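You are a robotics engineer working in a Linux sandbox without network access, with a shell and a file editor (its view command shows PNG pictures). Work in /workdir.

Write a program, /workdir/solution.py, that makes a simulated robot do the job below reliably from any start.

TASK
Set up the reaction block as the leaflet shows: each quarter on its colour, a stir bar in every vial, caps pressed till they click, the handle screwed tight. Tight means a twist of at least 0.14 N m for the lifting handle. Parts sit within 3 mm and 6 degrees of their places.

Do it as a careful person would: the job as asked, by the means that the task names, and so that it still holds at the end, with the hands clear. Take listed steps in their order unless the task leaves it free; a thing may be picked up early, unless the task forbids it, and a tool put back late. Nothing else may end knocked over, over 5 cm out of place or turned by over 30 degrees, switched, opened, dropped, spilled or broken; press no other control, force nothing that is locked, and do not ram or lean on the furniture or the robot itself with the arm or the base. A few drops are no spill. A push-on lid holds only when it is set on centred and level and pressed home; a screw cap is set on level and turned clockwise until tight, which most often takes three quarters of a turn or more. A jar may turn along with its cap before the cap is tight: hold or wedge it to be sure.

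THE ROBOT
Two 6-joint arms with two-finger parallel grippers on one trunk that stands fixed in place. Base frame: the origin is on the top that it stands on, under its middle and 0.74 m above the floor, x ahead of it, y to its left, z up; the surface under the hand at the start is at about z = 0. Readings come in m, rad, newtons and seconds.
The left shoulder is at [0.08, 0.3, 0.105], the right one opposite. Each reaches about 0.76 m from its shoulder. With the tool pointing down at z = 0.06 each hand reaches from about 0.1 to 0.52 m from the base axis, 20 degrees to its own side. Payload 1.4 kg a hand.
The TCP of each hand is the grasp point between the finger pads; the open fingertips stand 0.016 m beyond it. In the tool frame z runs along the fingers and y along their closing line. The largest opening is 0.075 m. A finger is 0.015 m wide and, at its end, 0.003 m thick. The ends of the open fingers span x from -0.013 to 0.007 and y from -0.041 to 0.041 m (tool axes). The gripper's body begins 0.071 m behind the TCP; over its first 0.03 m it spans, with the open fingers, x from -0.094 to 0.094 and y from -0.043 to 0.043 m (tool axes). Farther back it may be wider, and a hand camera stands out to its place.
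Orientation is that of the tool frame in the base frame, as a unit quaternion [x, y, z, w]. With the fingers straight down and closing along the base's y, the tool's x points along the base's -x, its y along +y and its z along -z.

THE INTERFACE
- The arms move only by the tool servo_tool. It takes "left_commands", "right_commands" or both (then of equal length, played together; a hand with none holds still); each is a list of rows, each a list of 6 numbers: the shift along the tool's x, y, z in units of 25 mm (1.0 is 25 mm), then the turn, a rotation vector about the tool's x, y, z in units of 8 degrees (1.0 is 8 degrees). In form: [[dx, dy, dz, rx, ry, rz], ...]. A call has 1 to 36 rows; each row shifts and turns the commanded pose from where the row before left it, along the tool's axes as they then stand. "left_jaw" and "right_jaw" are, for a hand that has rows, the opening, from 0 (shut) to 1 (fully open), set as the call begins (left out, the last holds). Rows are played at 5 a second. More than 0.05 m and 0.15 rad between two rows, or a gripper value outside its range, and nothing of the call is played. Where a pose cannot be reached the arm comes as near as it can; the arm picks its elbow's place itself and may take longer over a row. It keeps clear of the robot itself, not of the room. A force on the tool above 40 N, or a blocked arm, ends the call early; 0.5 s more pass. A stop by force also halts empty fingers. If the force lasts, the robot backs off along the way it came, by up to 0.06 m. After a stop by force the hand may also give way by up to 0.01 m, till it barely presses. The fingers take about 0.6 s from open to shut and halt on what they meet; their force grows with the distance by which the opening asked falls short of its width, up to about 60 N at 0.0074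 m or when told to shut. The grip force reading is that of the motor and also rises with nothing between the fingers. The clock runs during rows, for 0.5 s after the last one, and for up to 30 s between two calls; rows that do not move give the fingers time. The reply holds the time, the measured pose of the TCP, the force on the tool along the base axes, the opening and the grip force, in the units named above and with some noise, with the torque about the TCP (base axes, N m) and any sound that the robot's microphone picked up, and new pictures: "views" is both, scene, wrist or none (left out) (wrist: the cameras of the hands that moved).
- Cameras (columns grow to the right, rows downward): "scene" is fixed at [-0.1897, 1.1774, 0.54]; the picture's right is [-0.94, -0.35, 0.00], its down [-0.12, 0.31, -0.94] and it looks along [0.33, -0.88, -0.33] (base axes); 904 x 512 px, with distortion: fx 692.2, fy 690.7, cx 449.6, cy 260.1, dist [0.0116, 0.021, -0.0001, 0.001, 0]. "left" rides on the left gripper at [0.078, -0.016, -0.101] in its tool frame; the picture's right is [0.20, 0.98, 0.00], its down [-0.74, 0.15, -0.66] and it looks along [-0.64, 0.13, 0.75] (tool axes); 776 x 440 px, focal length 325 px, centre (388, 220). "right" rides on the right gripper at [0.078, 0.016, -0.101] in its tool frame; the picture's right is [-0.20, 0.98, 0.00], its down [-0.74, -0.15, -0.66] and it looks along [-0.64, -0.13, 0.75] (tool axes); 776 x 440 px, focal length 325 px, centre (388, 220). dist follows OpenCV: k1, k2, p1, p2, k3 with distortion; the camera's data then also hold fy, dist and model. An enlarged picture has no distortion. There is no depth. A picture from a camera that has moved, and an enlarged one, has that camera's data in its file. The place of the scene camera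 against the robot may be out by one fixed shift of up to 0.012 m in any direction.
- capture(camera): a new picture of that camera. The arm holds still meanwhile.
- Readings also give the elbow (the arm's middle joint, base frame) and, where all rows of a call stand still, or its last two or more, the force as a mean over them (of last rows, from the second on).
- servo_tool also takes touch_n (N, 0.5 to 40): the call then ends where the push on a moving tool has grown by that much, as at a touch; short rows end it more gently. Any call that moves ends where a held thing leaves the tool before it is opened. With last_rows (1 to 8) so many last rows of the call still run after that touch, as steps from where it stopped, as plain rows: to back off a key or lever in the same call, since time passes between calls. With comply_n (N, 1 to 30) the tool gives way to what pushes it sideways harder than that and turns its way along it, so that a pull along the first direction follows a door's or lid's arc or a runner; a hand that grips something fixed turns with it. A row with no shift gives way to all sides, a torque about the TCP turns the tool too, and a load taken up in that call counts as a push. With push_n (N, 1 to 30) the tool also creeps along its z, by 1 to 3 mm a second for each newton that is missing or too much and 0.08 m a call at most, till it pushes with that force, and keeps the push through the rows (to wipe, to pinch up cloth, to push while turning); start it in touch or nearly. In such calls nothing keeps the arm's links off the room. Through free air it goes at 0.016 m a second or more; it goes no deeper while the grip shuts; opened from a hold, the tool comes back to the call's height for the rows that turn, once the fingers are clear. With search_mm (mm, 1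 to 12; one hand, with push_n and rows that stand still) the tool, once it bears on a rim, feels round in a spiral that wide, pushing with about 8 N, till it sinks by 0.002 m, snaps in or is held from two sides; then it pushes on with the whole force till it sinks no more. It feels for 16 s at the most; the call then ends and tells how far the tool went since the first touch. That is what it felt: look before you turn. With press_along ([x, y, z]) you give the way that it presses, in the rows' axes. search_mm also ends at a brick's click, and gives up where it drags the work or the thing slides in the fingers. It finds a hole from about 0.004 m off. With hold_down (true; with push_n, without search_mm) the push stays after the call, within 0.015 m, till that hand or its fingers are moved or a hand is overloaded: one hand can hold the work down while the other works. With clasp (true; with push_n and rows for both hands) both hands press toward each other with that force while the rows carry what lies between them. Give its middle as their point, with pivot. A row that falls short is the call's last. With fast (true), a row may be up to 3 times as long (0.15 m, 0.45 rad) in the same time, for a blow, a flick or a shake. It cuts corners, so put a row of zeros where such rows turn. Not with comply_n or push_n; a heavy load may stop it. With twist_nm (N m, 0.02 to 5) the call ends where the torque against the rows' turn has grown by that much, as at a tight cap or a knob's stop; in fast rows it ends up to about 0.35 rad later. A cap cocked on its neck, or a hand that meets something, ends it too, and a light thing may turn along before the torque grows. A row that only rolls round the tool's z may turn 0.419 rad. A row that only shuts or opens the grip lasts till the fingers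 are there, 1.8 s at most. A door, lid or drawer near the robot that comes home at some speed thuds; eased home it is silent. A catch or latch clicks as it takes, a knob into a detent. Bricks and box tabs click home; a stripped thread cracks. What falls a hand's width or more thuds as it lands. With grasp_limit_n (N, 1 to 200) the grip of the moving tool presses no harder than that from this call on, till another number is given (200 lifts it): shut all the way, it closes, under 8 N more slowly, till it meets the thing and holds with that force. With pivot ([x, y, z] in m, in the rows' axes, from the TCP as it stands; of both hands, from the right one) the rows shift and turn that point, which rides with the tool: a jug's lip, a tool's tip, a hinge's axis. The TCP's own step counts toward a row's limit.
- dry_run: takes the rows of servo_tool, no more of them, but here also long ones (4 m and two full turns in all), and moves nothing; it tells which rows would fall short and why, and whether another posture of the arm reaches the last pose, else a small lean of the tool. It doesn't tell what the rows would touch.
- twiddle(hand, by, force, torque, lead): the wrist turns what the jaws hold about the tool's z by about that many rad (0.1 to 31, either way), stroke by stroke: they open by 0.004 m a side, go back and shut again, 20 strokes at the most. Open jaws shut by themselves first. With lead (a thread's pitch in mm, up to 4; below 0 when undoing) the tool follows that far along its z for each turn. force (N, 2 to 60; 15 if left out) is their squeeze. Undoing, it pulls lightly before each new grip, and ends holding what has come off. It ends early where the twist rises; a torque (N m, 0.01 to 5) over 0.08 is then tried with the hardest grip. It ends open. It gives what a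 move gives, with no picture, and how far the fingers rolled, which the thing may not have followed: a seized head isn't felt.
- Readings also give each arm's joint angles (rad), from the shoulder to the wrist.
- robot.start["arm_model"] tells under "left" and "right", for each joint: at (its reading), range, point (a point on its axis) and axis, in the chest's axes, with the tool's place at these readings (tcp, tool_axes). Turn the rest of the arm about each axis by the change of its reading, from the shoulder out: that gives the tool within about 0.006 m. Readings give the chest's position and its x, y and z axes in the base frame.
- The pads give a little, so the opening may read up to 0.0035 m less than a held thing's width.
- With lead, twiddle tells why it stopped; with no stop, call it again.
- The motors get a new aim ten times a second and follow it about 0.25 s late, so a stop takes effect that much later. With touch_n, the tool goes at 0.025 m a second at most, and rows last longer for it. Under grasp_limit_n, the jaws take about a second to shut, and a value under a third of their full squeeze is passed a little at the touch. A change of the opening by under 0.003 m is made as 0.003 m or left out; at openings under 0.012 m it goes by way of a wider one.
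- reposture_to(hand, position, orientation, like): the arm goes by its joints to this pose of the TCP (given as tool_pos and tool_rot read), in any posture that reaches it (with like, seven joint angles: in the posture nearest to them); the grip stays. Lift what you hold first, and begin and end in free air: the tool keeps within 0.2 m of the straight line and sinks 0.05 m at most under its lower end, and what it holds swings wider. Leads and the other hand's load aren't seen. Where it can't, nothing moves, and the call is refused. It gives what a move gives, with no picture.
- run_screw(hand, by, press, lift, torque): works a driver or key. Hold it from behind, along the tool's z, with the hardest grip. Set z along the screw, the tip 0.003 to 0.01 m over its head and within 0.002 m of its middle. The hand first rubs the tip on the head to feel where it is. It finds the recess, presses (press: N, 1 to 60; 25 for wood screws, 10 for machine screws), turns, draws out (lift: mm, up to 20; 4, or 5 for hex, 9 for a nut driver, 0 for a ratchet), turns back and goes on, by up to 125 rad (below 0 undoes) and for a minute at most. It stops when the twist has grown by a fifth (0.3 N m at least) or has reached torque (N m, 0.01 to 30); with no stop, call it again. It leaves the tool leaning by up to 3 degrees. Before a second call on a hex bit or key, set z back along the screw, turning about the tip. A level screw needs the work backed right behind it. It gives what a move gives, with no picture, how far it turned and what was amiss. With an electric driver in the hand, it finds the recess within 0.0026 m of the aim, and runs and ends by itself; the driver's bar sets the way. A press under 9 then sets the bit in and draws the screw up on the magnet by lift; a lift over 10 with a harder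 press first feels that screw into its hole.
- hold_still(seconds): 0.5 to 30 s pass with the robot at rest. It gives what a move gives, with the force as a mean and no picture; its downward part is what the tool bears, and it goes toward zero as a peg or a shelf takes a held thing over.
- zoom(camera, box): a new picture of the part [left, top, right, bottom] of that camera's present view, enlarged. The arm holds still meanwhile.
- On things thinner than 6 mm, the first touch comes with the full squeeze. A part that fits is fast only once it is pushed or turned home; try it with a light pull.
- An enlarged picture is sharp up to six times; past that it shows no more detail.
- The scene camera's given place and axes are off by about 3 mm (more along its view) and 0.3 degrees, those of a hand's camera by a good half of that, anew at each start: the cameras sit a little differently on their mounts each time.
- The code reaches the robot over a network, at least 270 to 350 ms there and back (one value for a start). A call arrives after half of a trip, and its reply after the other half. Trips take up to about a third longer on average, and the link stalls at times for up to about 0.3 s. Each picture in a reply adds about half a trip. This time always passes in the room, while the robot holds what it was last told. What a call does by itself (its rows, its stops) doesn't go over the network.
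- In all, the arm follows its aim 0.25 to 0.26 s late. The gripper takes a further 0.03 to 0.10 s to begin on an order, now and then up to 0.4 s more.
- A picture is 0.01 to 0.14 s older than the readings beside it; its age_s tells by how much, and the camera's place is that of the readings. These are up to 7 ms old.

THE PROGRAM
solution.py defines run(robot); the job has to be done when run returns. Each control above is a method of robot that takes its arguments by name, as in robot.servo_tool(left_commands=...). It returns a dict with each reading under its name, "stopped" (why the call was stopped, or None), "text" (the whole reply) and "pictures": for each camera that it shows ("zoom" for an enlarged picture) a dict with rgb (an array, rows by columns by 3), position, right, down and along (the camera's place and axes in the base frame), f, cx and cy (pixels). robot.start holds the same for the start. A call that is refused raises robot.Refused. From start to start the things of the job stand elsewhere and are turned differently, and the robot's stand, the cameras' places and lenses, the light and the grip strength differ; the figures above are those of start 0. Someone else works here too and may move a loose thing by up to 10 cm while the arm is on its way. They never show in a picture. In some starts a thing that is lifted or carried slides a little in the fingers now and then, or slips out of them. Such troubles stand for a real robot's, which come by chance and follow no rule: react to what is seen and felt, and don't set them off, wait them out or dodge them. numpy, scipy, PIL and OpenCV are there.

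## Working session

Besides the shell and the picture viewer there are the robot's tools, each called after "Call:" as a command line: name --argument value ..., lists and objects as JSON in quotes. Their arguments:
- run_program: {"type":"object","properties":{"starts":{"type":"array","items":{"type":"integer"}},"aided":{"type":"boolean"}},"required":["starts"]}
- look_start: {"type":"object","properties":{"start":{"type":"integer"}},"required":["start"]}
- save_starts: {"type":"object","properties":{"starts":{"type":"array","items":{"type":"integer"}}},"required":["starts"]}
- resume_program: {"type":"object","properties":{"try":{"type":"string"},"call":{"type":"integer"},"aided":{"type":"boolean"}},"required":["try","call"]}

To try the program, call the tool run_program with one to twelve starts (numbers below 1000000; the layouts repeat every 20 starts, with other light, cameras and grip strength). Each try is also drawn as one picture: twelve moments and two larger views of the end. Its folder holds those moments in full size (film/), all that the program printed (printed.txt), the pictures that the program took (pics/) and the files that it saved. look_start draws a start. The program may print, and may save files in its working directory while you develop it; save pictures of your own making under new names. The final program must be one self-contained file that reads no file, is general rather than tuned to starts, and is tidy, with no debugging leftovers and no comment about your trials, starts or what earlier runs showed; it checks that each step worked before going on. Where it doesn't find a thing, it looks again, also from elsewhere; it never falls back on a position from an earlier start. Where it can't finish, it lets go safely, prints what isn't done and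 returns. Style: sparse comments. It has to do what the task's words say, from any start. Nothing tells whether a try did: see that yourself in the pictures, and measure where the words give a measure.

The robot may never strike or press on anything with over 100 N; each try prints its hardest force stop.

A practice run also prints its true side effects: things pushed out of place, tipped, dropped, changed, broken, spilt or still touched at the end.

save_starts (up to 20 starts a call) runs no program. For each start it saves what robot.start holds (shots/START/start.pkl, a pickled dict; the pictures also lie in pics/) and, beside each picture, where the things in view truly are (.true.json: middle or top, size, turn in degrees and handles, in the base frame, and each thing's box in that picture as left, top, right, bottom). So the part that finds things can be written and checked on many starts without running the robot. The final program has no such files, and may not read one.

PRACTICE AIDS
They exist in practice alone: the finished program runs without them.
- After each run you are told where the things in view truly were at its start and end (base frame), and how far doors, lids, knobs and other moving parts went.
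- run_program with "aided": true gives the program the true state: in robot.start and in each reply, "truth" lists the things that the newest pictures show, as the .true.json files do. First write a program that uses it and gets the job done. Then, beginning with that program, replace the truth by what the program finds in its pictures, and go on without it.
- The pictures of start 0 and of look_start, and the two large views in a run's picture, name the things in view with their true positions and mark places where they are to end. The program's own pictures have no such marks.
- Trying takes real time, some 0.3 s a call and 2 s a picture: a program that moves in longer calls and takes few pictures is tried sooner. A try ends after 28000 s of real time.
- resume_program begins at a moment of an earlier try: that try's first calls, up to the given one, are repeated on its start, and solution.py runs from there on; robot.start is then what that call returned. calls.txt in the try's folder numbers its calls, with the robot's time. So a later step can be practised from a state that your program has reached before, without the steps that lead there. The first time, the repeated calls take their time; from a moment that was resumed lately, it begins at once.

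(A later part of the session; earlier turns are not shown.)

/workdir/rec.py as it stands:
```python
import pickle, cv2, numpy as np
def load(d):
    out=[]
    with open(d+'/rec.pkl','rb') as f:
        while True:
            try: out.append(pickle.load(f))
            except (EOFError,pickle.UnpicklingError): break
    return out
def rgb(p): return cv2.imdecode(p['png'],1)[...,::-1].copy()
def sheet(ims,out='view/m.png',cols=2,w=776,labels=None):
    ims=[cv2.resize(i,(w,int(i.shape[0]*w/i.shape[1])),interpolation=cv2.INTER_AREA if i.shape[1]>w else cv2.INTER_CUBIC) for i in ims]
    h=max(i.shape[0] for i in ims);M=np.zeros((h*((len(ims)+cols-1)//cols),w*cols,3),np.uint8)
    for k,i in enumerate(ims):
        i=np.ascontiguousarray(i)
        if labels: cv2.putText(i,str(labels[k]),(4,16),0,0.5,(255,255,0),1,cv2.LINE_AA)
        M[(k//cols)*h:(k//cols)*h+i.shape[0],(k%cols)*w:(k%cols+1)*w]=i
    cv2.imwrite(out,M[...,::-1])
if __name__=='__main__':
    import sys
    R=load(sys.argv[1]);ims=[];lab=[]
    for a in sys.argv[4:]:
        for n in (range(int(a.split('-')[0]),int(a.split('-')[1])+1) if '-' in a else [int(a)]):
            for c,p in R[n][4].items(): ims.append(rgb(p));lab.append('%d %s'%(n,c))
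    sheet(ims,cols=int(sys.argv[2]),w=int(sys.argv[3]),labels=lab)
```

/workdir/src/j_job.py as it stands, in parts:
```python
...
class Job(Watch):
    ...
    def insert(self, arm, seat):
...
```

Call:
run_program --starts '[89,91,92,93,94,95,96,97,98,99,102,105]'

```text
start 89: the program ran to its end; ended at 1310 s after 585 calls; force stops 0; side effects: none; picture: runs/025_start89/film.png
truly, at the start (base frame, m): round stirrer middle [0.326, 0.12, 0.059], turned -90.0 degrees; insulating ring middle [0.475, 0.436, 0.02], turned 89.0 degrees; red quarter block middle [0.452, 0.296, 0.023], turned -124.0 degrees; glass vial middle [0.484, -0.046, 0.037], turned 30.0 degrees; glass vial middle [0.475, -0.146, 0.037], turned 119.0 degrees; green quarter block middle [0.236, 0.263, 0.023], turned 60.0 degrees; glass vial middle [0.202, -0.258, 0.013], turned 90.0 degrees; blue quarter block middle [0.257, 0.41, 0.023], turned 15.0 degrees; glass vial middle [0.477, -0.213, 0.037], turned 92.0 degrees; short stir bar middle [0.285, -0.245, 0.018], turned -90.0 degrees; temperature probe middle [0.353, 0.252, 0.056], turned -87.0 degrees; vial cap middle [0.333, 0.001, 0.012], turned -137.0 degrees; vial cap middle [0.36, -0.205, 0.012], turned -56.0 degrees; vial cap middle [0.416, -0.324, 0.006], turned 177.0 degrees; vial cap middle [0.319, -0.295, 0.011], turned 70.0 degrees; lifting handle middle [0.351, 0.322, 0.043], turned -87.0 degrees
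truly, at the end (base frame, m): round stirrer middle [0.325, 0.12, 0.059], turned -90.0 degrees; insulating ring middle [0.348, 0.12, 0.08], turned 39.0 degrees; red quarter block middle [0.379, 0.089, 0.089], turned -90.0 degrees; glass vial middle [0.374, 0.145, 0.108], turned -38.0 degrees; short stir bar middle [0.322, 0.145, 0.084], turned -135.0 degrees; yellow quarter block middle [0.379, 0.151, 0.089], turned 0.0 degrees; glass vial middle [0.323, 0.145, 0.108], turned 147.0 degrees; short stir bar middle [0.378, 0.095, 0.084], turned -99.0 degrees; green quarter block middle [0.317, 0.151, 0.089], turned 90.0 degrees; glass vial middle [0.321, 0.094, 0.108], turned -23.0 degrees; short stir bar middle [0.375, 0.143, 0.084], turned -179.0 degrees; blue quarter block middle [0.316, 0.088, 0.089], turned -180.0 degrees; glass vial middle [0.373, 0.095, 0.108], turned -96.0 degrees; short stir bar middle [0.321, 0.094, 0.084], turned -43.0 degrees; temperature probe middle [0.358, 0.067, 0.127], turned -83.0 degrees; vial cap middle [0.374, 0.145, 0.137], turned 97.0 degrees

start 91: the program ran to its end; ended at 1423 s after 641 calls; force stops 0; side effects: none; picture: runs/025_start91/film.png
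truly, at the start (base frame, m): round stirrer middle [0.326, 0.07, 0.059], turned -90.0 degrees; insulating ring middle [0.49, 0.402, 0.02], turned -96.0 degrees; red quarter block middle [0.45, 0.25, 0.023], turned -90.0 degrees; glass vial middle [0.407, -0.101, 0.037], turned 176.0 degrees; short stir bar middle [0.285, -0.085, 0.018], turned -90.0 degrees; yellow quarter block middle [0.285, 0.43, 0.023], turned -90.0 degrees; glass vial middle [0.47, -0.378, 0.013], turned -178.0 degrees; short stir bar middle [0.285, -0.155, 0.018], turned -90.0 degrees; green quarter block middle [0.251, 0.217, 0.023], turned -83.0 degrees; glass vial middle [0.373, -0.285, 0.037], turned 93.0 degrees; short stir bar middle [0.285, -0.225, 0.018], turned -90.0 degrees; blue quarter block middle [0.286, 0.309, 0.023], turned -127.0 degrees; glass vial middle [0.266, -0.381, 0.031], turned -30.0 degrees; short stir bar middle [0.285, -0.295, 0.018], turned -90.0 degrees; temperature probe middle [0.364, 0.209, 0.056], turned -90.0 degrees; vial cap middle [0.385, -0.05, 0.012], turned 171.0 degrees
truly, at the end (base frame, m): round stirrer middle [0.326, 0.07, 0.059], turned -90.0 degrees; insulating ring middle [0.349, 0.07, 0.08], turned -146.0 degrees; red quarter block middle [0.379, 0.039, 0.089], turned -90.0 degrees; glass vial middle [0.374, 0.096, 0.108], turned 70.0 degrees; short stir bar middle [0.374, 0.093, 0.084], turned 176.0 degrees; yellow quarter block middle [0.379, 0.102, 0.089], turned 0.0 degrees; glass vial middle [0.322, 0.044, 0.108], turned -78.0 degrees; short stir bar middle [0.32, 0.097, 0.084], turned -125.0 degrees; green quarter block middle [0.316, 0.102, 0.089], turned 90.0 degrees; glass vial middle [0.374, 0.045, 0.108], turned 116.0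 degrees; short stir bar middle [0.324, 0.046, 0.084], turned -48.0 degrees; blue quarter block middle [0.317, 0.039, 0.089], turned 180.0 degrees; glass vial middle [0.321, 0.097, 0.108], turned -107.0 degrees; short stir bar middle [0.375, 0.045, 0.084], turned -164.0 degrees; temperature probe middle [0.359, 0.019, 0.127], turned -76.0 degrees; vial cap middle [0.374, 0.096, 0.137], turned 44.0 degrees

start 92: the program ran to its end; ended at 1350 s after 650 calls; force stops 0; side effects: none; picture: runs/025_start92/film.png
truly, at the start (base frame, m): round stirrer middle [0.334, 0.069, 0.059], turned -96.0 degrees; insulating ring middle [0.456, 0.433, 0.02], turned -53.0 degrees; red quarter block middle [0.45, 0.25, 0.023], turned -90.0 degrees; glass vial middle [0.414, -0.09, 0.037], turned -114.0 degrees; short stir bar middle [0.285, -0.085, 0.018], turned -90.0 degrees; yellow quarter block middle [0.27, 0.48, 0.023], turned 109.0 degrees; glass vial middle [0.542, -0.25, 0.013], turned 96.0 degrees; short stir bar middle [0.285, -0.155, 0.018], turned -90.0 degrees; green quarter block middle [0.29, 0.24, 0.023], turned -90.0 degrees; glass vial middle [0.384, -0.381, 0.031], turned 143.0 degrees; short stir bar middle [0.285, -0.225, 0.018], turned -90.0 degrees; blue quarter block middle [0.285, 0.335, 0.023], turned -90.0 degrees; glass vial middle [0.444, -0.263, 0.037], turned -171.0 degrees; short stir bar middle [0.285, -0.295, 0.018], turned -90.0 degrees; temperature probe middle [0.364, 0.209, 0.056], turned -90.0 degrees; vial cap middle [0.322, -0.072, 0.012], turned 169.0 degrees
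truly, at the end (base frame, m): round stirrer middle [0.334, 0.069, 0.059], turned -96.0 degrees; insulating ring middle [0.356, 0.067, 0.08], turned -109.0 degrees; red quarter block middle [0.384, 0.033, 0.089], turned -96.0 degrees; glass vial middle [0.384, 0.09, 0.108], turned 148.0 degrees; short stir bar middle [0.331, 0.097, 0.084], turned -140.0 degrees; yellow quarter block middle [0.39, 0.095, 0.089], turned -5.0 degrees; glass vial middle [0.327, 0.043, 0.108], turned -177.0 degrees; short stir bar middle [0.384, 0.086, 0.084], turned 176.0 degrees; green quarter block middle [0.328, 0.101, 0.089], turned 85.0 degrees; glass vial middle [0.379, 0.039, 0.108], turned -19.0 degrees; short stir bar middle [0.325, 0.043, 0.084], turned -50.0 degrees; blue quarter block middle [0.321, 0.038, 0.089], turned 175.0 degrees; glass vial middle [0.333, 0.096, 0.108], turned -110.0 degrees; short stir bar middle [0.379, 0.037, 0.084], turned -171.0 degrees; temperature probe middle [0.361, 0.014, 0.127], turned -80.0 degrees; vial cap middle [0.384, 0.09, 0.137], turned 56.0 degrees

start 93: the program ran to its end; ended at 1237 s after 597 calls; force stops 0; side effects: none; picture: runs/025_start93/film.png
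truly, at the start (base frame, m): round stirrer middle [0.308, 0.122, 0.059], turned -94.0 degrees; insulating ring middle [0.425, 0.499, 0.02], turned -92.0 degrees; red quarter block middle [0.46, 0.366, 0.023], turned -15.0 degrees; glass vial middle [0.455, -0.035, 0.037], turned -90.0 degrees; yellow quarter block middle [0.275, 0.52, 0.023], turned -165.0 degrees; glass vial middle [0.374, -0.232, 0.037], turned -62.0 degrees; green quarter block middle [0.301, 0.288, 0.023], turned -88.0 degrees; glass vial middle [0.361, -0.326, 0.031], turned -175.0 degrees; blue quarter block middle [0.294, 0.383, 0.023], turned -88.0 degrees; glass vial middle [0.499, -0.28, 0.037], turned 63.0 degrees; temperature probe middle [0.376, 0.26, 0.056], turned -88.0 degrees; vial cap middle [0.235, -0.208, 0.011], turned -102.0 degrees; vial cap middle [0.417, -0.33, 0.006], turned 16.0 degrees; vial cap middle [0.397, -0.116, 0.012], turned 71.0 degrees; lifting handle middle [0.357, 0.36, 0.043], turned 42.0 degrees; block board middle [0.379, 0.381, 0.018], turned -88.0 degrees
truly, at the end (base frame, m): round stirrer middle [0.308, 0.122, 0.059], turned -94.0 degrees; insulating ring middle [0.33, 0.121, 0.08], turned -157.0 degrees; red quarter block middle [0.359, 0.087, 0.089], turned -94.0 degrees; glass vial middle [0.359, 0.145, 0.108], turned -80.0 degrees; short stir bar middle [0.306, 0.148, 0.084], turned -138.0 degrees; yellow quarter block middle [0.364, 0.151, 0.089], turned -4.0 degrees; glass vial middle [0.307, 0.149, 0.108], turned -30.0 degrees; short stir bar middle [0.358, 0.144, 0.084], turned -177.0 degrees; green quarter block middle [0.302, 0.154, 0.089], turned 86.0 degrees; glass vial middle [0.303, 0.096, 0.108], turned -123.0 degrees; short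 stir bar middle [0.356, 0.091, 0.084], turned 3.0 degrees; blue quarter block middle [0.297, 0.09, 0.089], turned 177.0 degrees; glass vial middle [0.354, 0.093, 0.108], turned 165.0 degrees; short stir bar middle [0.303, 0.096, 0.084], turned -48.0 degrees; temperature probe middle [0.337, 0.067, 0.127], turned -86.0 degrees; vial cap middle [0.359, 0.145, 0.137], turned 13.0 degrees

start 94: the program ran to its end; ended at 1352 s after 642 calls; force stops 0; side effects: none; picture: runs/025_start94/film.png
truly, at the start (base frame, m): round stirrer middle [0.365, 0.026, 0.059], turned 83.0 degrees; insulating ring middle [0.442, 0.422, 0.019], turned 69.0 degrees; red quarter block middle [0.45, 0.2, 0.023], turned -90.0 degrees; glass vial middle [0.426, -0.122, 0.037], turned 176.0 degrees; yellow quarter block middle [0.274, 0.421, 0.023], turned -59.0 degrees; glass vial middle [0.33, -0.213, 0.037], turned 98.0 degrees; short stir bar middle [0.285, -0.205, 0.018], turned -90.0 degrees; green quarter block middle [0.29, 0.19, 0.023], turned -90.0 degrees; glass vial middle [0.409, -0.34, 0.037], turned -22.0 degrees; short stir bar middle [0.285, -0.275, 0.018], turned -90.0 degrees; blue quarter block middle [0.285, 0.285, 0.023], turned -90.0 degrees; glass vial middle [0.259, -0.419, 0.031], turned 83.0 degrees; short stir bar middle [0.285, -0.345, 0.018], turned -90.0 degrees; temperature probe middle [0.364, 0.159, 0.056], turned -90.0 degrees; vial cap middle [0.371, -0.104, 0.012], turned -80.0 degrees; vial cap middle [0.504, -0.242, 0.011], turned 155.0 degrees
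truly, at the end (base frame, m): round stirrer middle [0.365, 0.026, 0.059], turned 83.0 degrees; insulating ring middle [0.343, 0.029, 0.08], turned 3.0 degrees; red quarter block middle [0.315, 0.064, 0.089], turned 83.0 degrees; glass vial middle [0.32, 0.058, 0.108], turned 169.0 degrees; yellow quarter block middle [0.308, 0.0, 0.089], turned 174.0 degrees; glass vial middle [0.372, 0.052, 0.108], turned 57.0 degrees; short stir bar middle [0.313, 0.002, 0.084], turned -52.0 degrees; green quarter block middle [0.37, -0.006, 0.089], turned -97.0 degrees; glass vial middle [0.314, 0.005, 0.108], turned 30.0 degrees; short stir bar middle [0.32, 0.059, 0.084], turned 86.0 degrees; blue quarter block middle [0.378, 0.056, 0.089], turned -6.0 degrees; glass vial middle [0.366, 0.0, 0.108], turned -37.0 degrees; temperature probe middle [0.339, 0.08, 0.127], turned -103.0 degrees; vial cap middle [0.32, 0.058, 0.137], turned -133.0 degrees; vial cap middle [0.314, 0.005, 0.137], turned 152.0 degrees; vial cap middle [0.366, 0.0, 0.137], turned 59.0 degrees

start 95: the program ran to its end; ended at 1262 s after 602 calls; force stops 0; side effects: none; picture: runs/025_start95/film.png
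truly, at the start (base frame, m): round stirrer middle [0.198, 0.019, 0.059], turned -84.0 degrees; insulating ring middle [0.333, 0.361, 0.02], turned -81.0 degrees; red quarter block middle [0.357, 0.2, 0.023], turned -179.0 degrees; glass vial middle [0.442, -0.308, 0.013], turned -82.0 degrees; yellow quarter block middle [0.19, 0.454, 0.02], turned 33.0 degrees; glass vial middle [0.312, -0.187, 0.037], turned -8.0 degrees; green quarter block middle [0.148, 0.177, 0.023], turned 126.0 degrees; glass vial middle [0.399, -0.238, 0.037], turned -128.0 degrees; short stir bar middle [0.185, -0.275, 0.018], turned -90.0 degrees; blue quarter block middle [0.185, 0.285, 0.023], turned -90.0 degrees; glass vial middle [0.396, -0.425, 0.031], turned -95.0 degrees; short stir bar middle [0.185, -0.345, 0.018], turned -90.0 degrees; temperature probe middle [0.264, 0.159, 0.056], turned -90.0 degrees; vial cap middle [0.27, -0.135, 0.012], turned -90.0 degrees; vial cap middle [0.288, -0.434, 0.006], turned -122.0 degrees; vial cap middle [0.25, -0.223, 0.012], turned 28.0 degrees
truly, at the end (base frame, m): round stirrer middle [0.198, 0.019, 0.059], turned -84.0 degrees; insulating ring middle [0.22, 0.022, 0.08], turned -153.0 degrees; red quarter block middle [0.254, -0.006, 0.089], turned -84.0 degrees; glass vial middle [0.248, -0.001, 0.108], turned -80.0 degrees; yellow quarter block middle [0.248, 0.057, 0.089], turned 6.0 degrees; glass vial middle [0.243, 0.052, 0.108], turned -65.0 degrees; green quarter block middle [0.186, 0.05, 0.089], turned 96.0 degrees; glass vial middle [0.191, 0.045, 0.108], turned -128.0 degrees; short stir bar middle [0.194, -0.008, 0.084], turned -149.0 degrees; blue quarter block middle [0.192, -0.014, 0.089], turned -174.0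 degrees; glass vial middle [0.196, -0.007, 0.108], turned -22.0 degrees; temperature probe middle [0.234, -0.027, 0.127], turned -70.0 degrees; vial cap middle [0.191, 0.045, 0.137], turned -108.0 degrees; vial cap middle [0.196, -0.007, 0.137], turned -40.0 degrees; vial cap middle [0.243, 0.052, 0.137], turned -19.0 degrees; vial cap middle [0.248, -0.001, 0.137], turned -177.0 degrees

start 96: the program ran to its end; ended at 1364 s after 618 calls; force stops 0; side effects: none; picture: runs/025_start96/film.png
truly, at the start (base frame, m): round stirrer middle [0.308, 0.114, 0.059], turned -88.0 degrees; insulating ring middle [0.493, 0.494, 0.018], turned 54.0 degrees; red quarter block middle [0.451, 0.326, 0.023], turned -44.0 degrees; glass vial middle [0.192, -0.237, 0.013], turned -91.0 degrees; short stir bar middle [0.285, -0.035, 0.018], turned -90.0 degrees; yellow quarter block middle [0.229, 0.492, 0.021], turned 138.0 degrees; glass vial middle [0.308, -0.325, 0.013], turned 6.0 degrees; short stir bar middle [0.285, -0.105, 0.018], turned -90.0 degrees; green quarter block middle [0.29, 0.29, 0.023], turned -90.0 degrees; glass vial middle [0.345, -0.095, 0.037], turned -178.0 degrees; short stir bar middle [0.285, -0.175, 0.018], turned -90.0 degrees; blue quarter block middle [0.285, 0.385, 0.023], turned -90.0 degrees; glass vial middle [0.449, -0.324, 0.031], turned -127.0 degrees; short stir bar middle [0.285, -0.245, 0.018], turned -90.0 degrees; temperature probe middle [0.364, 0.259, 0.056], turned -90.0 degrees; vial cap middle [0.352, -0.007, 0.012], turned 159.0 degrees
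truly, at the end (base frame, m): round stirrer middle [0.308, 0.114, 0.059], turned -88.0 degrees; insulating ring middle [0.331, 0.115, 0.08], turned 4.0 degrees; red quarter block middle [0.363, 0.085, 0.089], turned -88.0 degrees; glass vial middle [0.305, 0.087, 0.108], turned 52.0 degrees; short stir bar middle [0.357, 0.143, 0.084], turned 168.0 degrees; yellow quarter block middle [0.361, 0.148, 0.089], turned 2.0 degrees; glass vial middle [0.357, 0.09, 0.108], turned 153.0 degrees; short stir bar middle [0.306, 0.138, 0.084], turned -141.0 degrees; green quarter block middle [0.299, 0.145, 0.089], turned 92.0 degrees; glass vial middle [0.357, 0.142, 0.108], turned 90.0 degrees; short stir bar middle [0.356, 0.087, 0.084], turned 8.0 degrees; blue quarter block middle [0.3, 0.082, 0.089], turned -178.0 degrees; glass vial middle [0.305, 0.139, 0.108], turned 156.0 degrees; short stir bar middle [0.304, 0.087, 0.084], turned -30.0 degrees; temperature probe middle [0.342, 0.062, 0.127], turned -84.0 degrees; vial cap middle [0.305, 0.139, 0.137], turned 43.0 degrees

start 97: the program ran to its end; ended at 1309 s after 618 calls; force stops 0; side effects: none; picture: runs/025_start97/film.png
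truly, at the start (base frame, m): round stirrer middle [0.284, 0.011, 0.059], turned -88.0 degrees; insulating ring middle [0.415, 0.409, 0.019], turned -51.0 degrees; red quarter block middle [0.402, 0.245, 0.023], turned 127.0 degrees; glass vial middle [0.431, -0.118, 0.037], turned 121.0 degrees; yellow quarter block middle [0.203, 0.407, 0.023], turned 149.0 degrees; glass vial middle [0.401, -0.166, 0.037], turned 98.0 degrees; green quarter block middle [0.24, 0.19, 0.023], turned -90.0 degrees; glass vial middle [0.372, -0.212, 0.037], turned 118.0 degrees; blue quarter block middle [0.235, 0.285, 0.023], turned -90.0 degrees; glass vial middle [0.364, -0.431, 0.013], turned -12.0 degrees; temperature probe middle [0.314, 0.159, 0.056], turned -90.0 degrees; vial cap middle [0.293, -0.136, 0.012], turned -65.0 degrees; vial cap middle [0.23, -0.398, 0.01], turned 117.0 degrees; vial cap middle [0.292, -0.267, 0.012], turned 44.0 degrees; vial cap middle [0.327, -0.32, 0.012], turned -179.0 degrees; lifting handle middle [0.304, 0.253, 0.043], turned 30.0 degrees
truly, at the end (base frame, m): round stirrer middle [0.284, 0.011, 0.059], turned -88.0 degrees; insulating ring middle [0.307, 0.012, 0.08], turned -121.0 degrees; red quarter block middle [0.339, -0.018, 0.089], turned -88.0 degrees; glass vial middle [0.281, -0.015, 0.108], turned 135.0 degrees; short stir bar middle [0.332, 0.038, 0.084], turned 161.0 degrees; yellow quarter block middle [0.337, 0.044, 0.089], turned 2.0 degrees; glass vial middle [0.333, 0.039, 0.108], turned 22.0 degrees; short stir bar middle [0.332, -0.013, 0.084], turned -161.0 degrees; green quarter block middle [0.274, 0.042, 0.089], turned 92.0 degrees; glass vial middle [0.279, 0.038, 0.108], turned 3.0 degrees; short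 stir bar middle [0.279, 0.038, 0.084], turned 87.0 degrees; blue quarter block middle [0.276, -0.021, 0.089], turned -179.0 degrees; glass vial middle [0.333, -0.013, 0.108], turned -172.0 degrees; short stir bar middle [0.282, -0.018, 0.084], turned 87.0 degrees; temperature probe middle [0.319, -0.038, 0.127], turned -106.0 degrees; vial cap middle [0.279, 0.038, 0.137], turned -50.0 degrees

start 98: the program ran to its end; ended at 1347 s after 619 calls; force stops 0; side effects: none; picture: runs/025_start98/film.png
truly, at the start (base frame, m): round stirrer middle [0.324, 0.163, 0.059], turned -91.0 degrees; insulating ring middle [0.468, 0.526, 0.019], turned 176.0 degrees; red quarter block middle [0.427, 0.377, 0.023], turned 18.0 degrees; glass vial middle [0.496, 0.047, 0.037], turned -66.0 degrees; short stir bar middle [0.285, 0.015, 0.018], turned -90.0 degrees; yellow quarter block middle [0.27, 0.575, 0.023], turned 30.0 degrees; glass vial middle [0.312, -0.28, 0.031], turned 62.0 degrees; green quarter block middle [0.234, 0.302, 0.023], turned -145.0 degrees; glass vial middle [0.245, -0.207, 0.037], turned -31.0 degrees; blue quarter block middle [0.268, 0.424, 0.023], turned -88.0 degrees; glass vial middle [0.49, -0.192, 0.037], turned -3.0 degrees; short stir bar middle [0.285, -0.195, 0.018], turned -90.0 degrees; temperature probe middle [0.35, 0.301, 0.056], turned -88.0 degrees; vial cap middle [0.506, -0.091, 0.01], turned -56.0 degrees; vial cap middle [0.247, -0.271, 0.006], turned -88.0 degrees; vial cap middle [0.483, -0.284, 0.006], turned 133.0 degrees
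truly, at the end (base frame, m): round stirrer middle [0.324, 0.163, 0.059], turned -91.0 degrees; insulating ring middle [0.346, 0.162, 0.08], turned 114.0 degrees; red quarter block middle [0.377, 0.13, 0.089], turned -92.0 degrees; glass vial middle [0.373, 0.187, 0.108], turned -171.0 degrees; short stir bar middle [0.321, 0.191, 0.084], turned -133.0 degrees; yellow quarter block middle [0.379, 0.193, 0.089], turned -1.0 degrees; glass vial middle [0.32, 0.137, 0.108], turned 115.0 degrees; green quarter block middle [0.317, 0.195, 0.089], turned 89.0 degrees; glass vial middle [0.321, 0.19, 0.108], turned 7.0 degrees; short stir bar middle [0.372, 0.188, 0.084], turned -164.0 degrees; blue quarter block middle [0.314, 0.131, 0.089], turned 179.0 degrees; glass vial middle [0.372, 0.135, 0.108], turned 68.0 degrees; short stir bar middle [0.32, 0.134, 0.084], turned -25.0 degrees; temperature probe middle [0.354, 0.111, 0.127], turned -96.0 degrees; vial cap middle [0.373, 0.187, 0.137], turned 3.0 degrees; vial cap middle [0.372, 0.135, 0.137], turned 29.0 degrees

start 99: the program ran to its end; ended at 1362 s after 603 calls; force stops 0; side effects: none; picture: runs/025_start99/film.png
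truly, at the start (base frame, m): round stirrer middle [0.219, -0.035, 0.059], turned -94.0 degrees; insulating ring middle [0.408, 0.335, 0.02], turned -102.0 degrees; red quarter block middle [0.4, 0.15, 0.023], turned -90.0 degrees; glass vial middle [0.498, -0.303, 0.013], turned 90.0 degrees; yellow quarter block middle [0.191, 0.347, 0.023], turned 62.0 degrees; glass vial middle [0.198, -0.282, 0.037], turned -88.0 degrees; green quarter block middle [0.197, 0.141, 0.023], turned 30.0 degrees; glass vial middle [0.353, -0.477, 0.031], turned -83.0 degrees; short stir bar middle [0.235, -0.325, 0.018], turned -90.0 degrees; blue quarter block middle [0.235, 0.235, 0.023], turned -90.0 degrees; glass vial middle [0.369, -0.201, 0.037], turned -39.0 degrees; short stir bar middle [0.235, -0.395, 0.018], turned -90.0 degrees; temperature probe middle [0.314, 0.109, 0.056], turned -90.0 degrees; vial cap middle [0.32, -0.185, 0.012], turned -90.0 degrees; vial cap middle [0.279, -0.271, 0.012], turned 3.0 degrees; vial cap middle [0.186, -0.333, 0.011], turned 52.0 degrees
truly, at the end (base frame, m): round stirrer middle [0.219, -0.035, 0.059], turned -94.0 degrees; insulating ring middle [0.242, -0.036, 0.08], turned -174.0 degrees; red quarter block middle [0.271, -0.07, 0.089], turned -94.0 degrees; glass vial middle [0.267, -0.064, 0.108], turned -160.0 degrees; short stir bar middle [0.272, -0.009, 0.084], turned -48.0 degrees; yellow quarter block middle [0.276, -0.008, 0.089], turned -4.0 degrees; glass vial middle [0.213, -0.061, 0.108], turned 100.0 degrees; short stir bar middle [0.212, -0.062, 0.084], turned 89.0 degrees; green quarter block middle [0.212, -0.003, 0.089], turned 86.0 degrees; glass vial middle [0.271, -0.013, 0.108], turned -42.0 degrees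; blue quarter block middle [0.208, -0.066, 0.089], turned 176.0 degrees; glass vial middle [0.217, -0.009, 0.108], turned 38.0 degrees; short stir bar middle [0.266, -0.065, 0.084], turned -146.0 degrees; temperature probe middle [0.249, -0.089, 0.127], turned -82.0 degrees; vial cap middle [0.271, -0.013, 0.137], turned -99.0 degrees; vial cap middle [0.217, -0.009, 0.137], turned 103.0 degrees

start 102: the program ran to its end; ended at 1266 s after 582 calls; force stops 0; side effects: none; picture: runs/025_start102/film.png
truly, at the start (base frame, m): round stirrer middle [0.316, 0.126, 0.059], turned -95.0 degrees; insulating ring middle [0.472, 0.501, 0.019], turned 93.0 degrees; red quarter block middle [0.44, 0.31, 0.023], turned -59.0 degrees; glass vial middle [0.496, -0.034, 0.037], turned 28.0 degrees; yellow quarter block middle [0.247, 0.504, 0.023], turned 71.0 degrees; glass vial middle [0.397, -0.249, 0.037], turned 140.0 degrees; green quarter block middle [0.29, 0.29, 0.023], turned -90.0 degrees; glass vial middle [0.365, -0.329, 0.031], turned 0.0 degrees; blue quarter block middle [0.285, 0.385, 0.023], turned -90.0 degrees; glass vial middle [0.479, -0.324, 0.031], turned 72.0 degrees; temperature probe middle [0.364, 0.259, 0.056], turned -90.0 degrees; vial cap middle [0.323, -0.059, 0.012], turned -26.0 degrees; vial cap middle [0.412, -0.066, 0.012], turned 52.0 degrees; vial cap middle [0.288, -0.316, 0.006], turned 126.0 degrees; lifting handle middle [0.352, 0.354, 0.043], turned -147.0 degrees; block board middle [0.37, 0.38, 0.018], turned -90.0 degrees
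truly, at the end (base frame, m): round stirrer middle [0.316, 0.126, 0.059], turned -95.0 degrees; insulating ring middle [0.338, 0.124, 0.08], turned 31.0 degrees; red quarter block middle [0.367, 0.089, 0.089], turned -95.0 degrees; glass vial middle [0.367, 0.148, 0.108], turned -80.0 degrees; short stir bar middle [0.313, 0.152, 0.084], turned -140.0 degrees; yellow quarter block middle [0.372, 0.153, 0.089], turned -5.0 degrees; glass vial middle [0.315, 0.152, 0.108], turned 171.0 degrees; short stir bar middle [0.368, 0.147, 0.084], turned 180.0 degrees; green quarter block middle [0.311, 0.157, 0.089], turned 85.0 degrees; glass vial middle [0.363, 0.095, 0.108], turned 32.0 degrees; short stir bar middle [0.362, 0.101, 0.084], turned 4.0 degrees; blue quarter block middle [0.304, 0.095, 0.089], turned 175.0 degrees; glass vial middle [0.31, 0.101, 0.108], turned 114.0 degrees; short stir bar middle [0.305, 0.097, 0.084], turned -53.0 degrees; temperature probe middle [0.345, 0.07, 0.127], turned -87.0 degrees; vial cap middle [0.367, 0.148, 0.137], turned 105.0 degrees

start 105: the program ran to its end; ended at 1435 s after 666 calls; force stops 0; side effects: none; picture: runs/025_start105/film.png
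truly, at the start (base frame, m): round stirrer middle [0.326, 0.02, 0.059], turned -90.0 degrees; insulating ring middle [0.492, 0.364, 0.02], turned 111.0 degrees; red quarter block middle [0.448, 0.209, 0.023], turned -89.0 degrees; glass vial middle [0.541, -0.236, 0.013], turned 99.0 degrees; short stir bar middle [0.285, -0.135, 0.018], turned -90.0 degrees; yellow quarter block middle [0.249, 0.412, 0.023], turned -168.0 degrees; glass vial middle [0.341, -0.275, 0.037], turned -146.0 degrees; short stir bar middle [0.285, -0.205, 0.018], turned -90.0 degrees; green quarter block middle [0.246, 0.185, 0.023], turned -137.0 degrees; glass vial middle [0.386, -0.432, 0.031], turned -1.0 degrees; short stir bar middle [0.285, -0.275, 0.018], turned -90.0 degrees; blue quarter block middle [0.256, 0.308, 0.023], turned 34.0 degrees; glass vial middle [0.253, -0.288, 0.037], turned 102.0 degrees; short stir bar middle [0.285, -0.345, 0.018], turned -90.0 degrees; temperature probe middle [0.363, 0.167, 0.056], turned -89.0 degrees; vial cap middle [0.357, -0.093, 0.012], turned 83.0 degrees
truly, at the end (base frame, m): round stirrer middle [0.326, 0.02, 0.059], turned -90.0 degrees; insulating ring middle [0.348, 0.021, 0.08], turned 62.0 degrees; red quarter block middle [0.38, -0.012, 0.089], turned -90.0 degrees; glass vial middle [0.321, -0.005, 0.108], turned 111.0 degrees; short stir bar middle [0.373, 0.047, 0.084], turned -176.0 degrees; yellow quarter block middle [0.379, 0.051, 0.089], turned 0.0 degrees; glass vial middle [0.32, 0.046, 0.108], turned -88.0 degrees; short stir bar middle [0.319, 0.047, 0.084], turned -91.0 degrees; green quarter block middle [0.315, 0.051, 0.089], turned 91.0 degrees; glass vial middle [0.375, -0.007, 0.108], turned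 55.0 degrees; short stir bar middle [0.376, -0.01, 0.084], turned -138.0 degrees; blue quarter block middle [0.316, -0.011, 0.089], turned 179.0 degrees; glass vial middle [0.374, 0.045, 0.108], turned 82.0 degrees; short stir bar middle [0.325, -0.005, 0.084], turned -74.0 degrees; temperature probe middle [0.358, -0.034, 0.127], turned -100.0 degrees; vial cap middle [0.321, -0.005, 0.137], turned 38.0 degrees
```

```bash
cd /workdir; ls runs/025_start89 runs/025_start89/film; for d in runs/025_start*; do echo "$d: $(cat $d/printed.txt | head -c 300)"; done; tail -5 runs/025_start89/calls.txt | cut -c1-300; grep -n -i "click\|twist" runs/025_start89/calls.txt | cut -c1-220 | head -30; ls runs/025_start89/pics | tail -5
```

```text
runs/025_start89:
calls.txt
film
film.png
pics
printed.txt
solution.py

runs/025_start89/film:
00_0s.png
01_43s.png
02_90s.png
03_137s.png
04_212s.png
05_304s.png
06_432s.png
07_607s.png
08_853s.png
09_997s.png
10_1172s.png
11_1310s.png
runs/025_start102: 
runs/025_start105: 
runs/025_start89: 
runs/025_start91: 
runs/025_start92: 
runs/025_start93: 
runs/025_start94: 
runs/025_start95: 
runs/025_start96: 
runs/025_start97: 
runs/025_start98: 
runs/025_start99: 
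581 1301.8 s servo_tool
582 1303.7 s servo_tool
583 1304.0 s zoom
584 1308.9 s servo_tool
585 1310.2 s servo_tool
628_zoom.png
629_zoom.json
629_zoom.png
639_zoom.json
639_zoom.png
```

View /workdir/runs/025_start89/film.png

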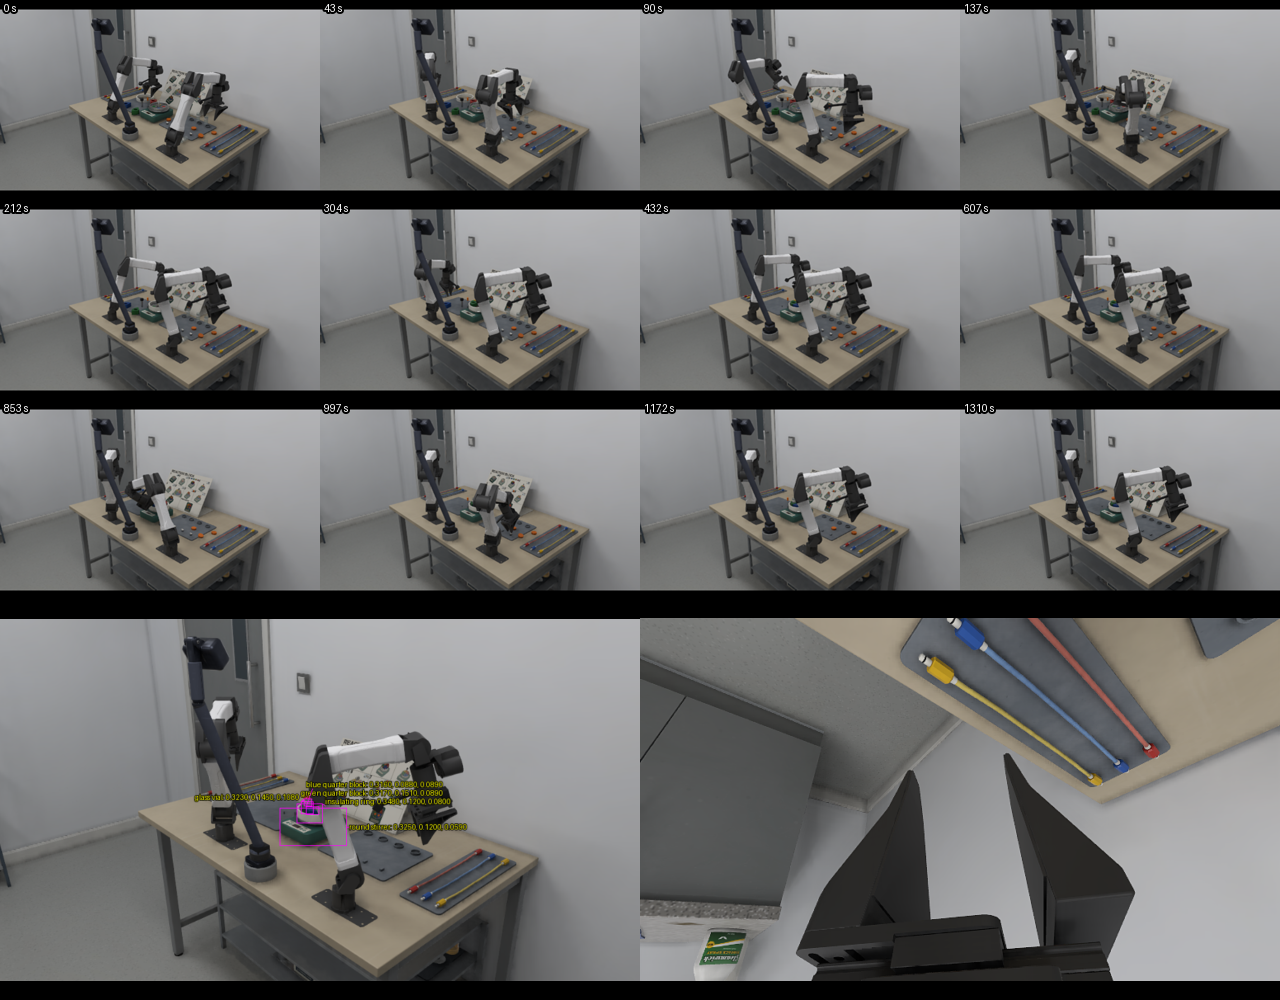

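```bash
cd /workdir; python3 - <<'E'
import glob,cv2,sys
sys.path.insert(0,'/workdir')
import rec
ims=[];names=[]
for s in (89,91,92,93,94,95,96,97,98,99,102,105):
    f=sorted(glob.glob(f'runs/025_start{s}/pics/*.png'))[-1]
    ims.append(cv2.imread(f)[...,::-1]);names.append(f'{s} '+f.split('/')[-1])
rec.sheet(ims,'view/m.png',3,600,names)
print(cv2.imread('runs/025_start89/film.png').shape)
E
```

```text
(1000, 1280, 3)
```

View /workdir/view/m.png

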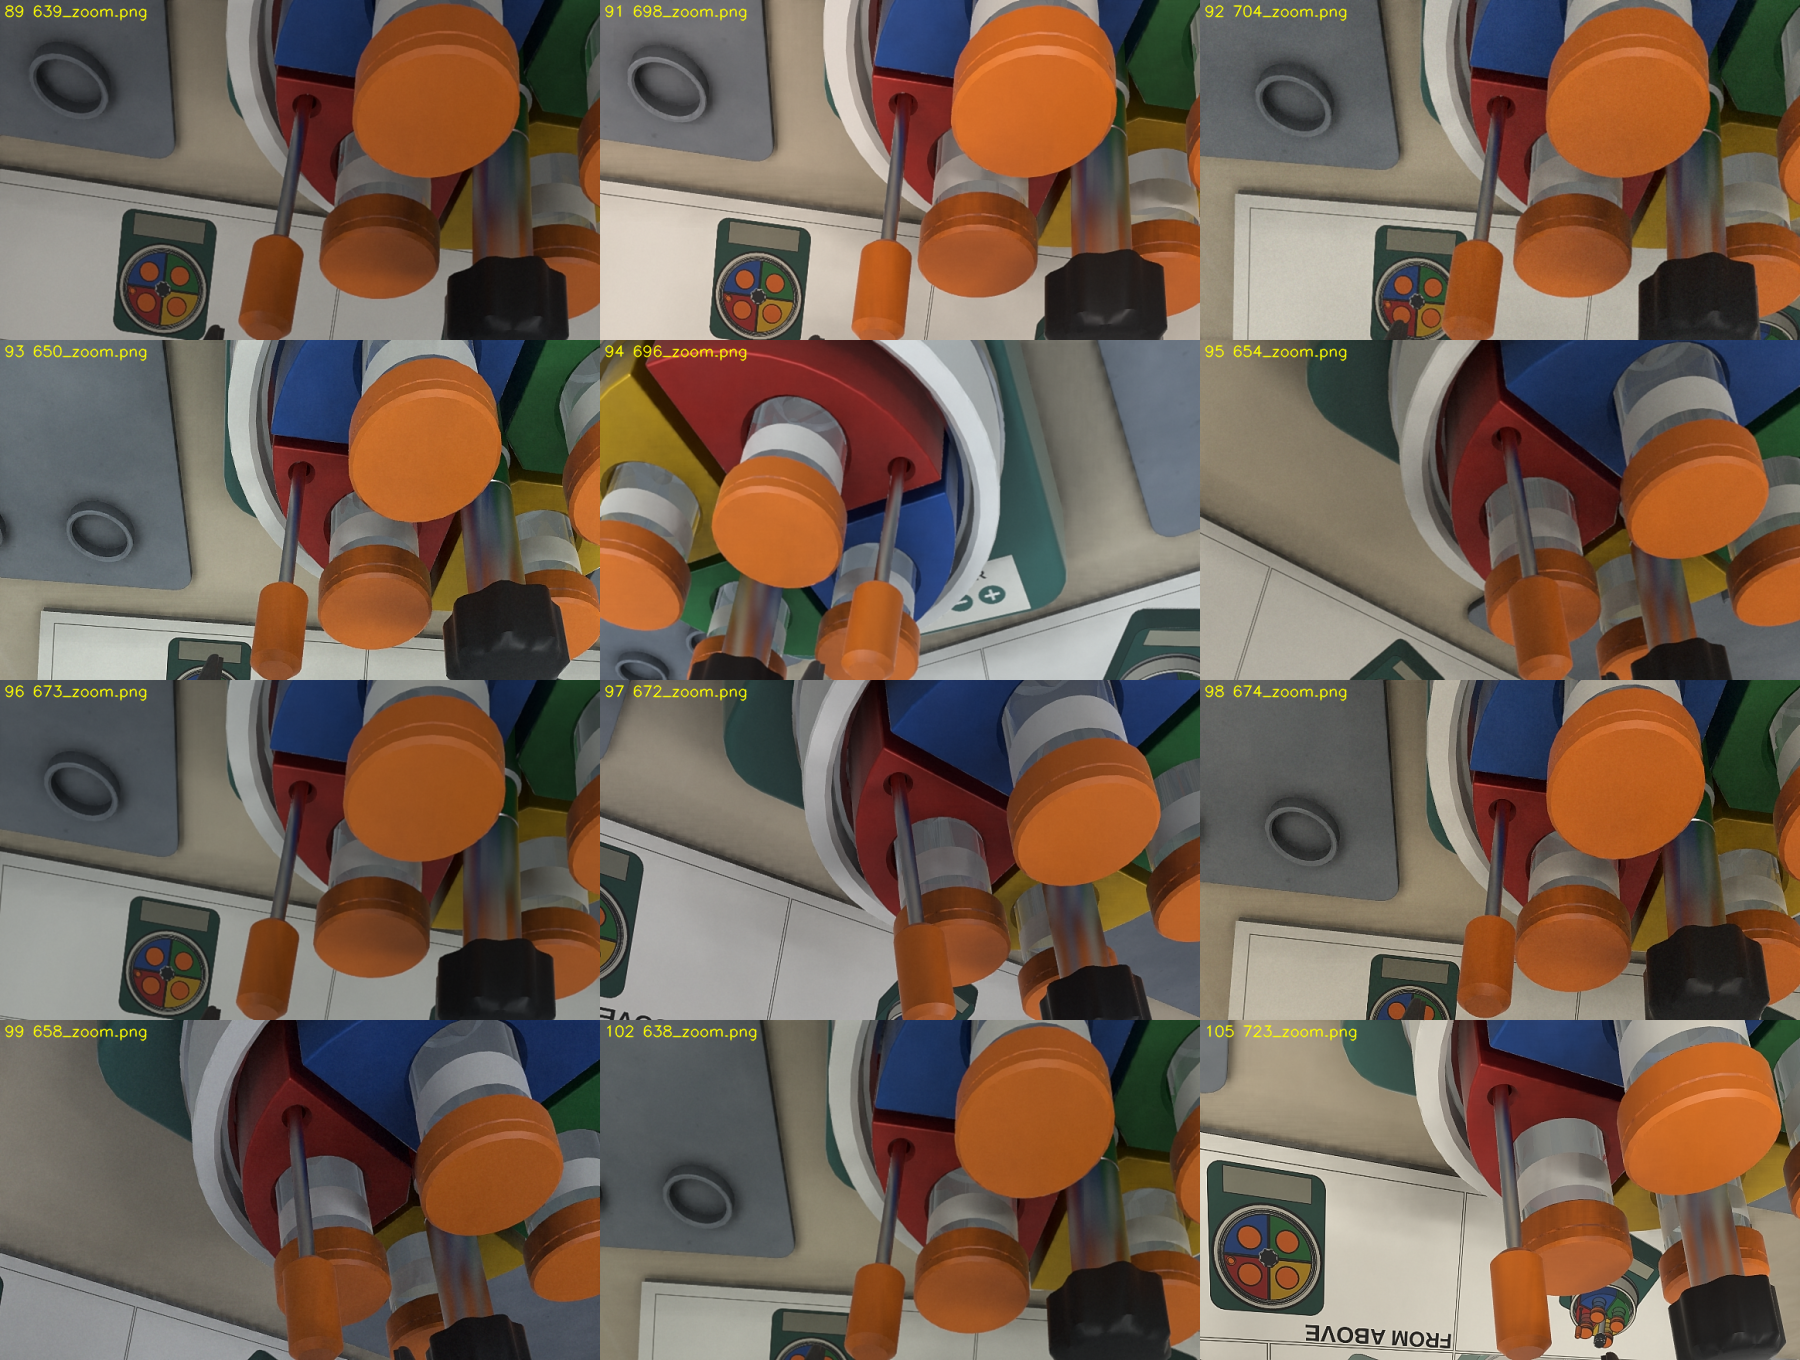

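```bash
cd /workdir; cat runs/025_start95/pics/$(ls runs/025_start95/pics | grep json | tail -1); python3 - <<'E'
import glob,cv2,sys,json,numpy as np
sys.path.insert(0,'/workdir')
import rec
C={94:(.343,.029),95:(.22,.022),98:(.346,.162),99:(.242,-.036)}
ims=[];names=[]
for s,c in C.items():
    got=[]
    for f in sorted(glob.glob(f'runs/025_start{s}/pics/*.json')):
        j=json.load(open(f));n=int(f.split('/')[-1].split('_')[0])
        p=np.array(j['position']);a=np.array(j['along'])
        hit=p+a*(0.085-p[2])/a[2]
        if n>330 and a[2]<-0.96 and np.hypot(*(hit[:2]-c))<0.07: got.append(f)
    print(s,[g.split('/')[-1] for g in got])
    for f in got[:5]+[None]*(5-len(got[:5])):
        im=cv2.imread(f.replace('.json','.png'))[...,::-1] if f else np.zeros((440,776,3),np.uint8)
        h,w=im.shape[:2];im=im[:,max(0,w//2-h//2):w//2+h//2]
        ims.append(cv2.resize(im,(440,440)));names.append(f'{s} '+(f.split('/')[-1] if f else ''))
rec.sheet(ims,'view/m.png',5,330,names)
E
```

```text
{"position": [0.1589, -0.145, 0.2566], "right": [-0.7767, 0.6246, 0.0824], "down": [0.2717, 0.214, 0.9383], "along": [0.5683, 0.7511, -0.3359], "f": 870.9, "cx": 422.8, "cy": 588.7, "age_s": 0.078}94 ['439_zoom.json', '443_zoom.json', '445_zoom.json']
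95 []
98 ['411_zoom.json', '413_zoom.json']
99 ['403_zoom.json', '407_zoom.json', '409_zoom.json', '420_zoom.json']
```

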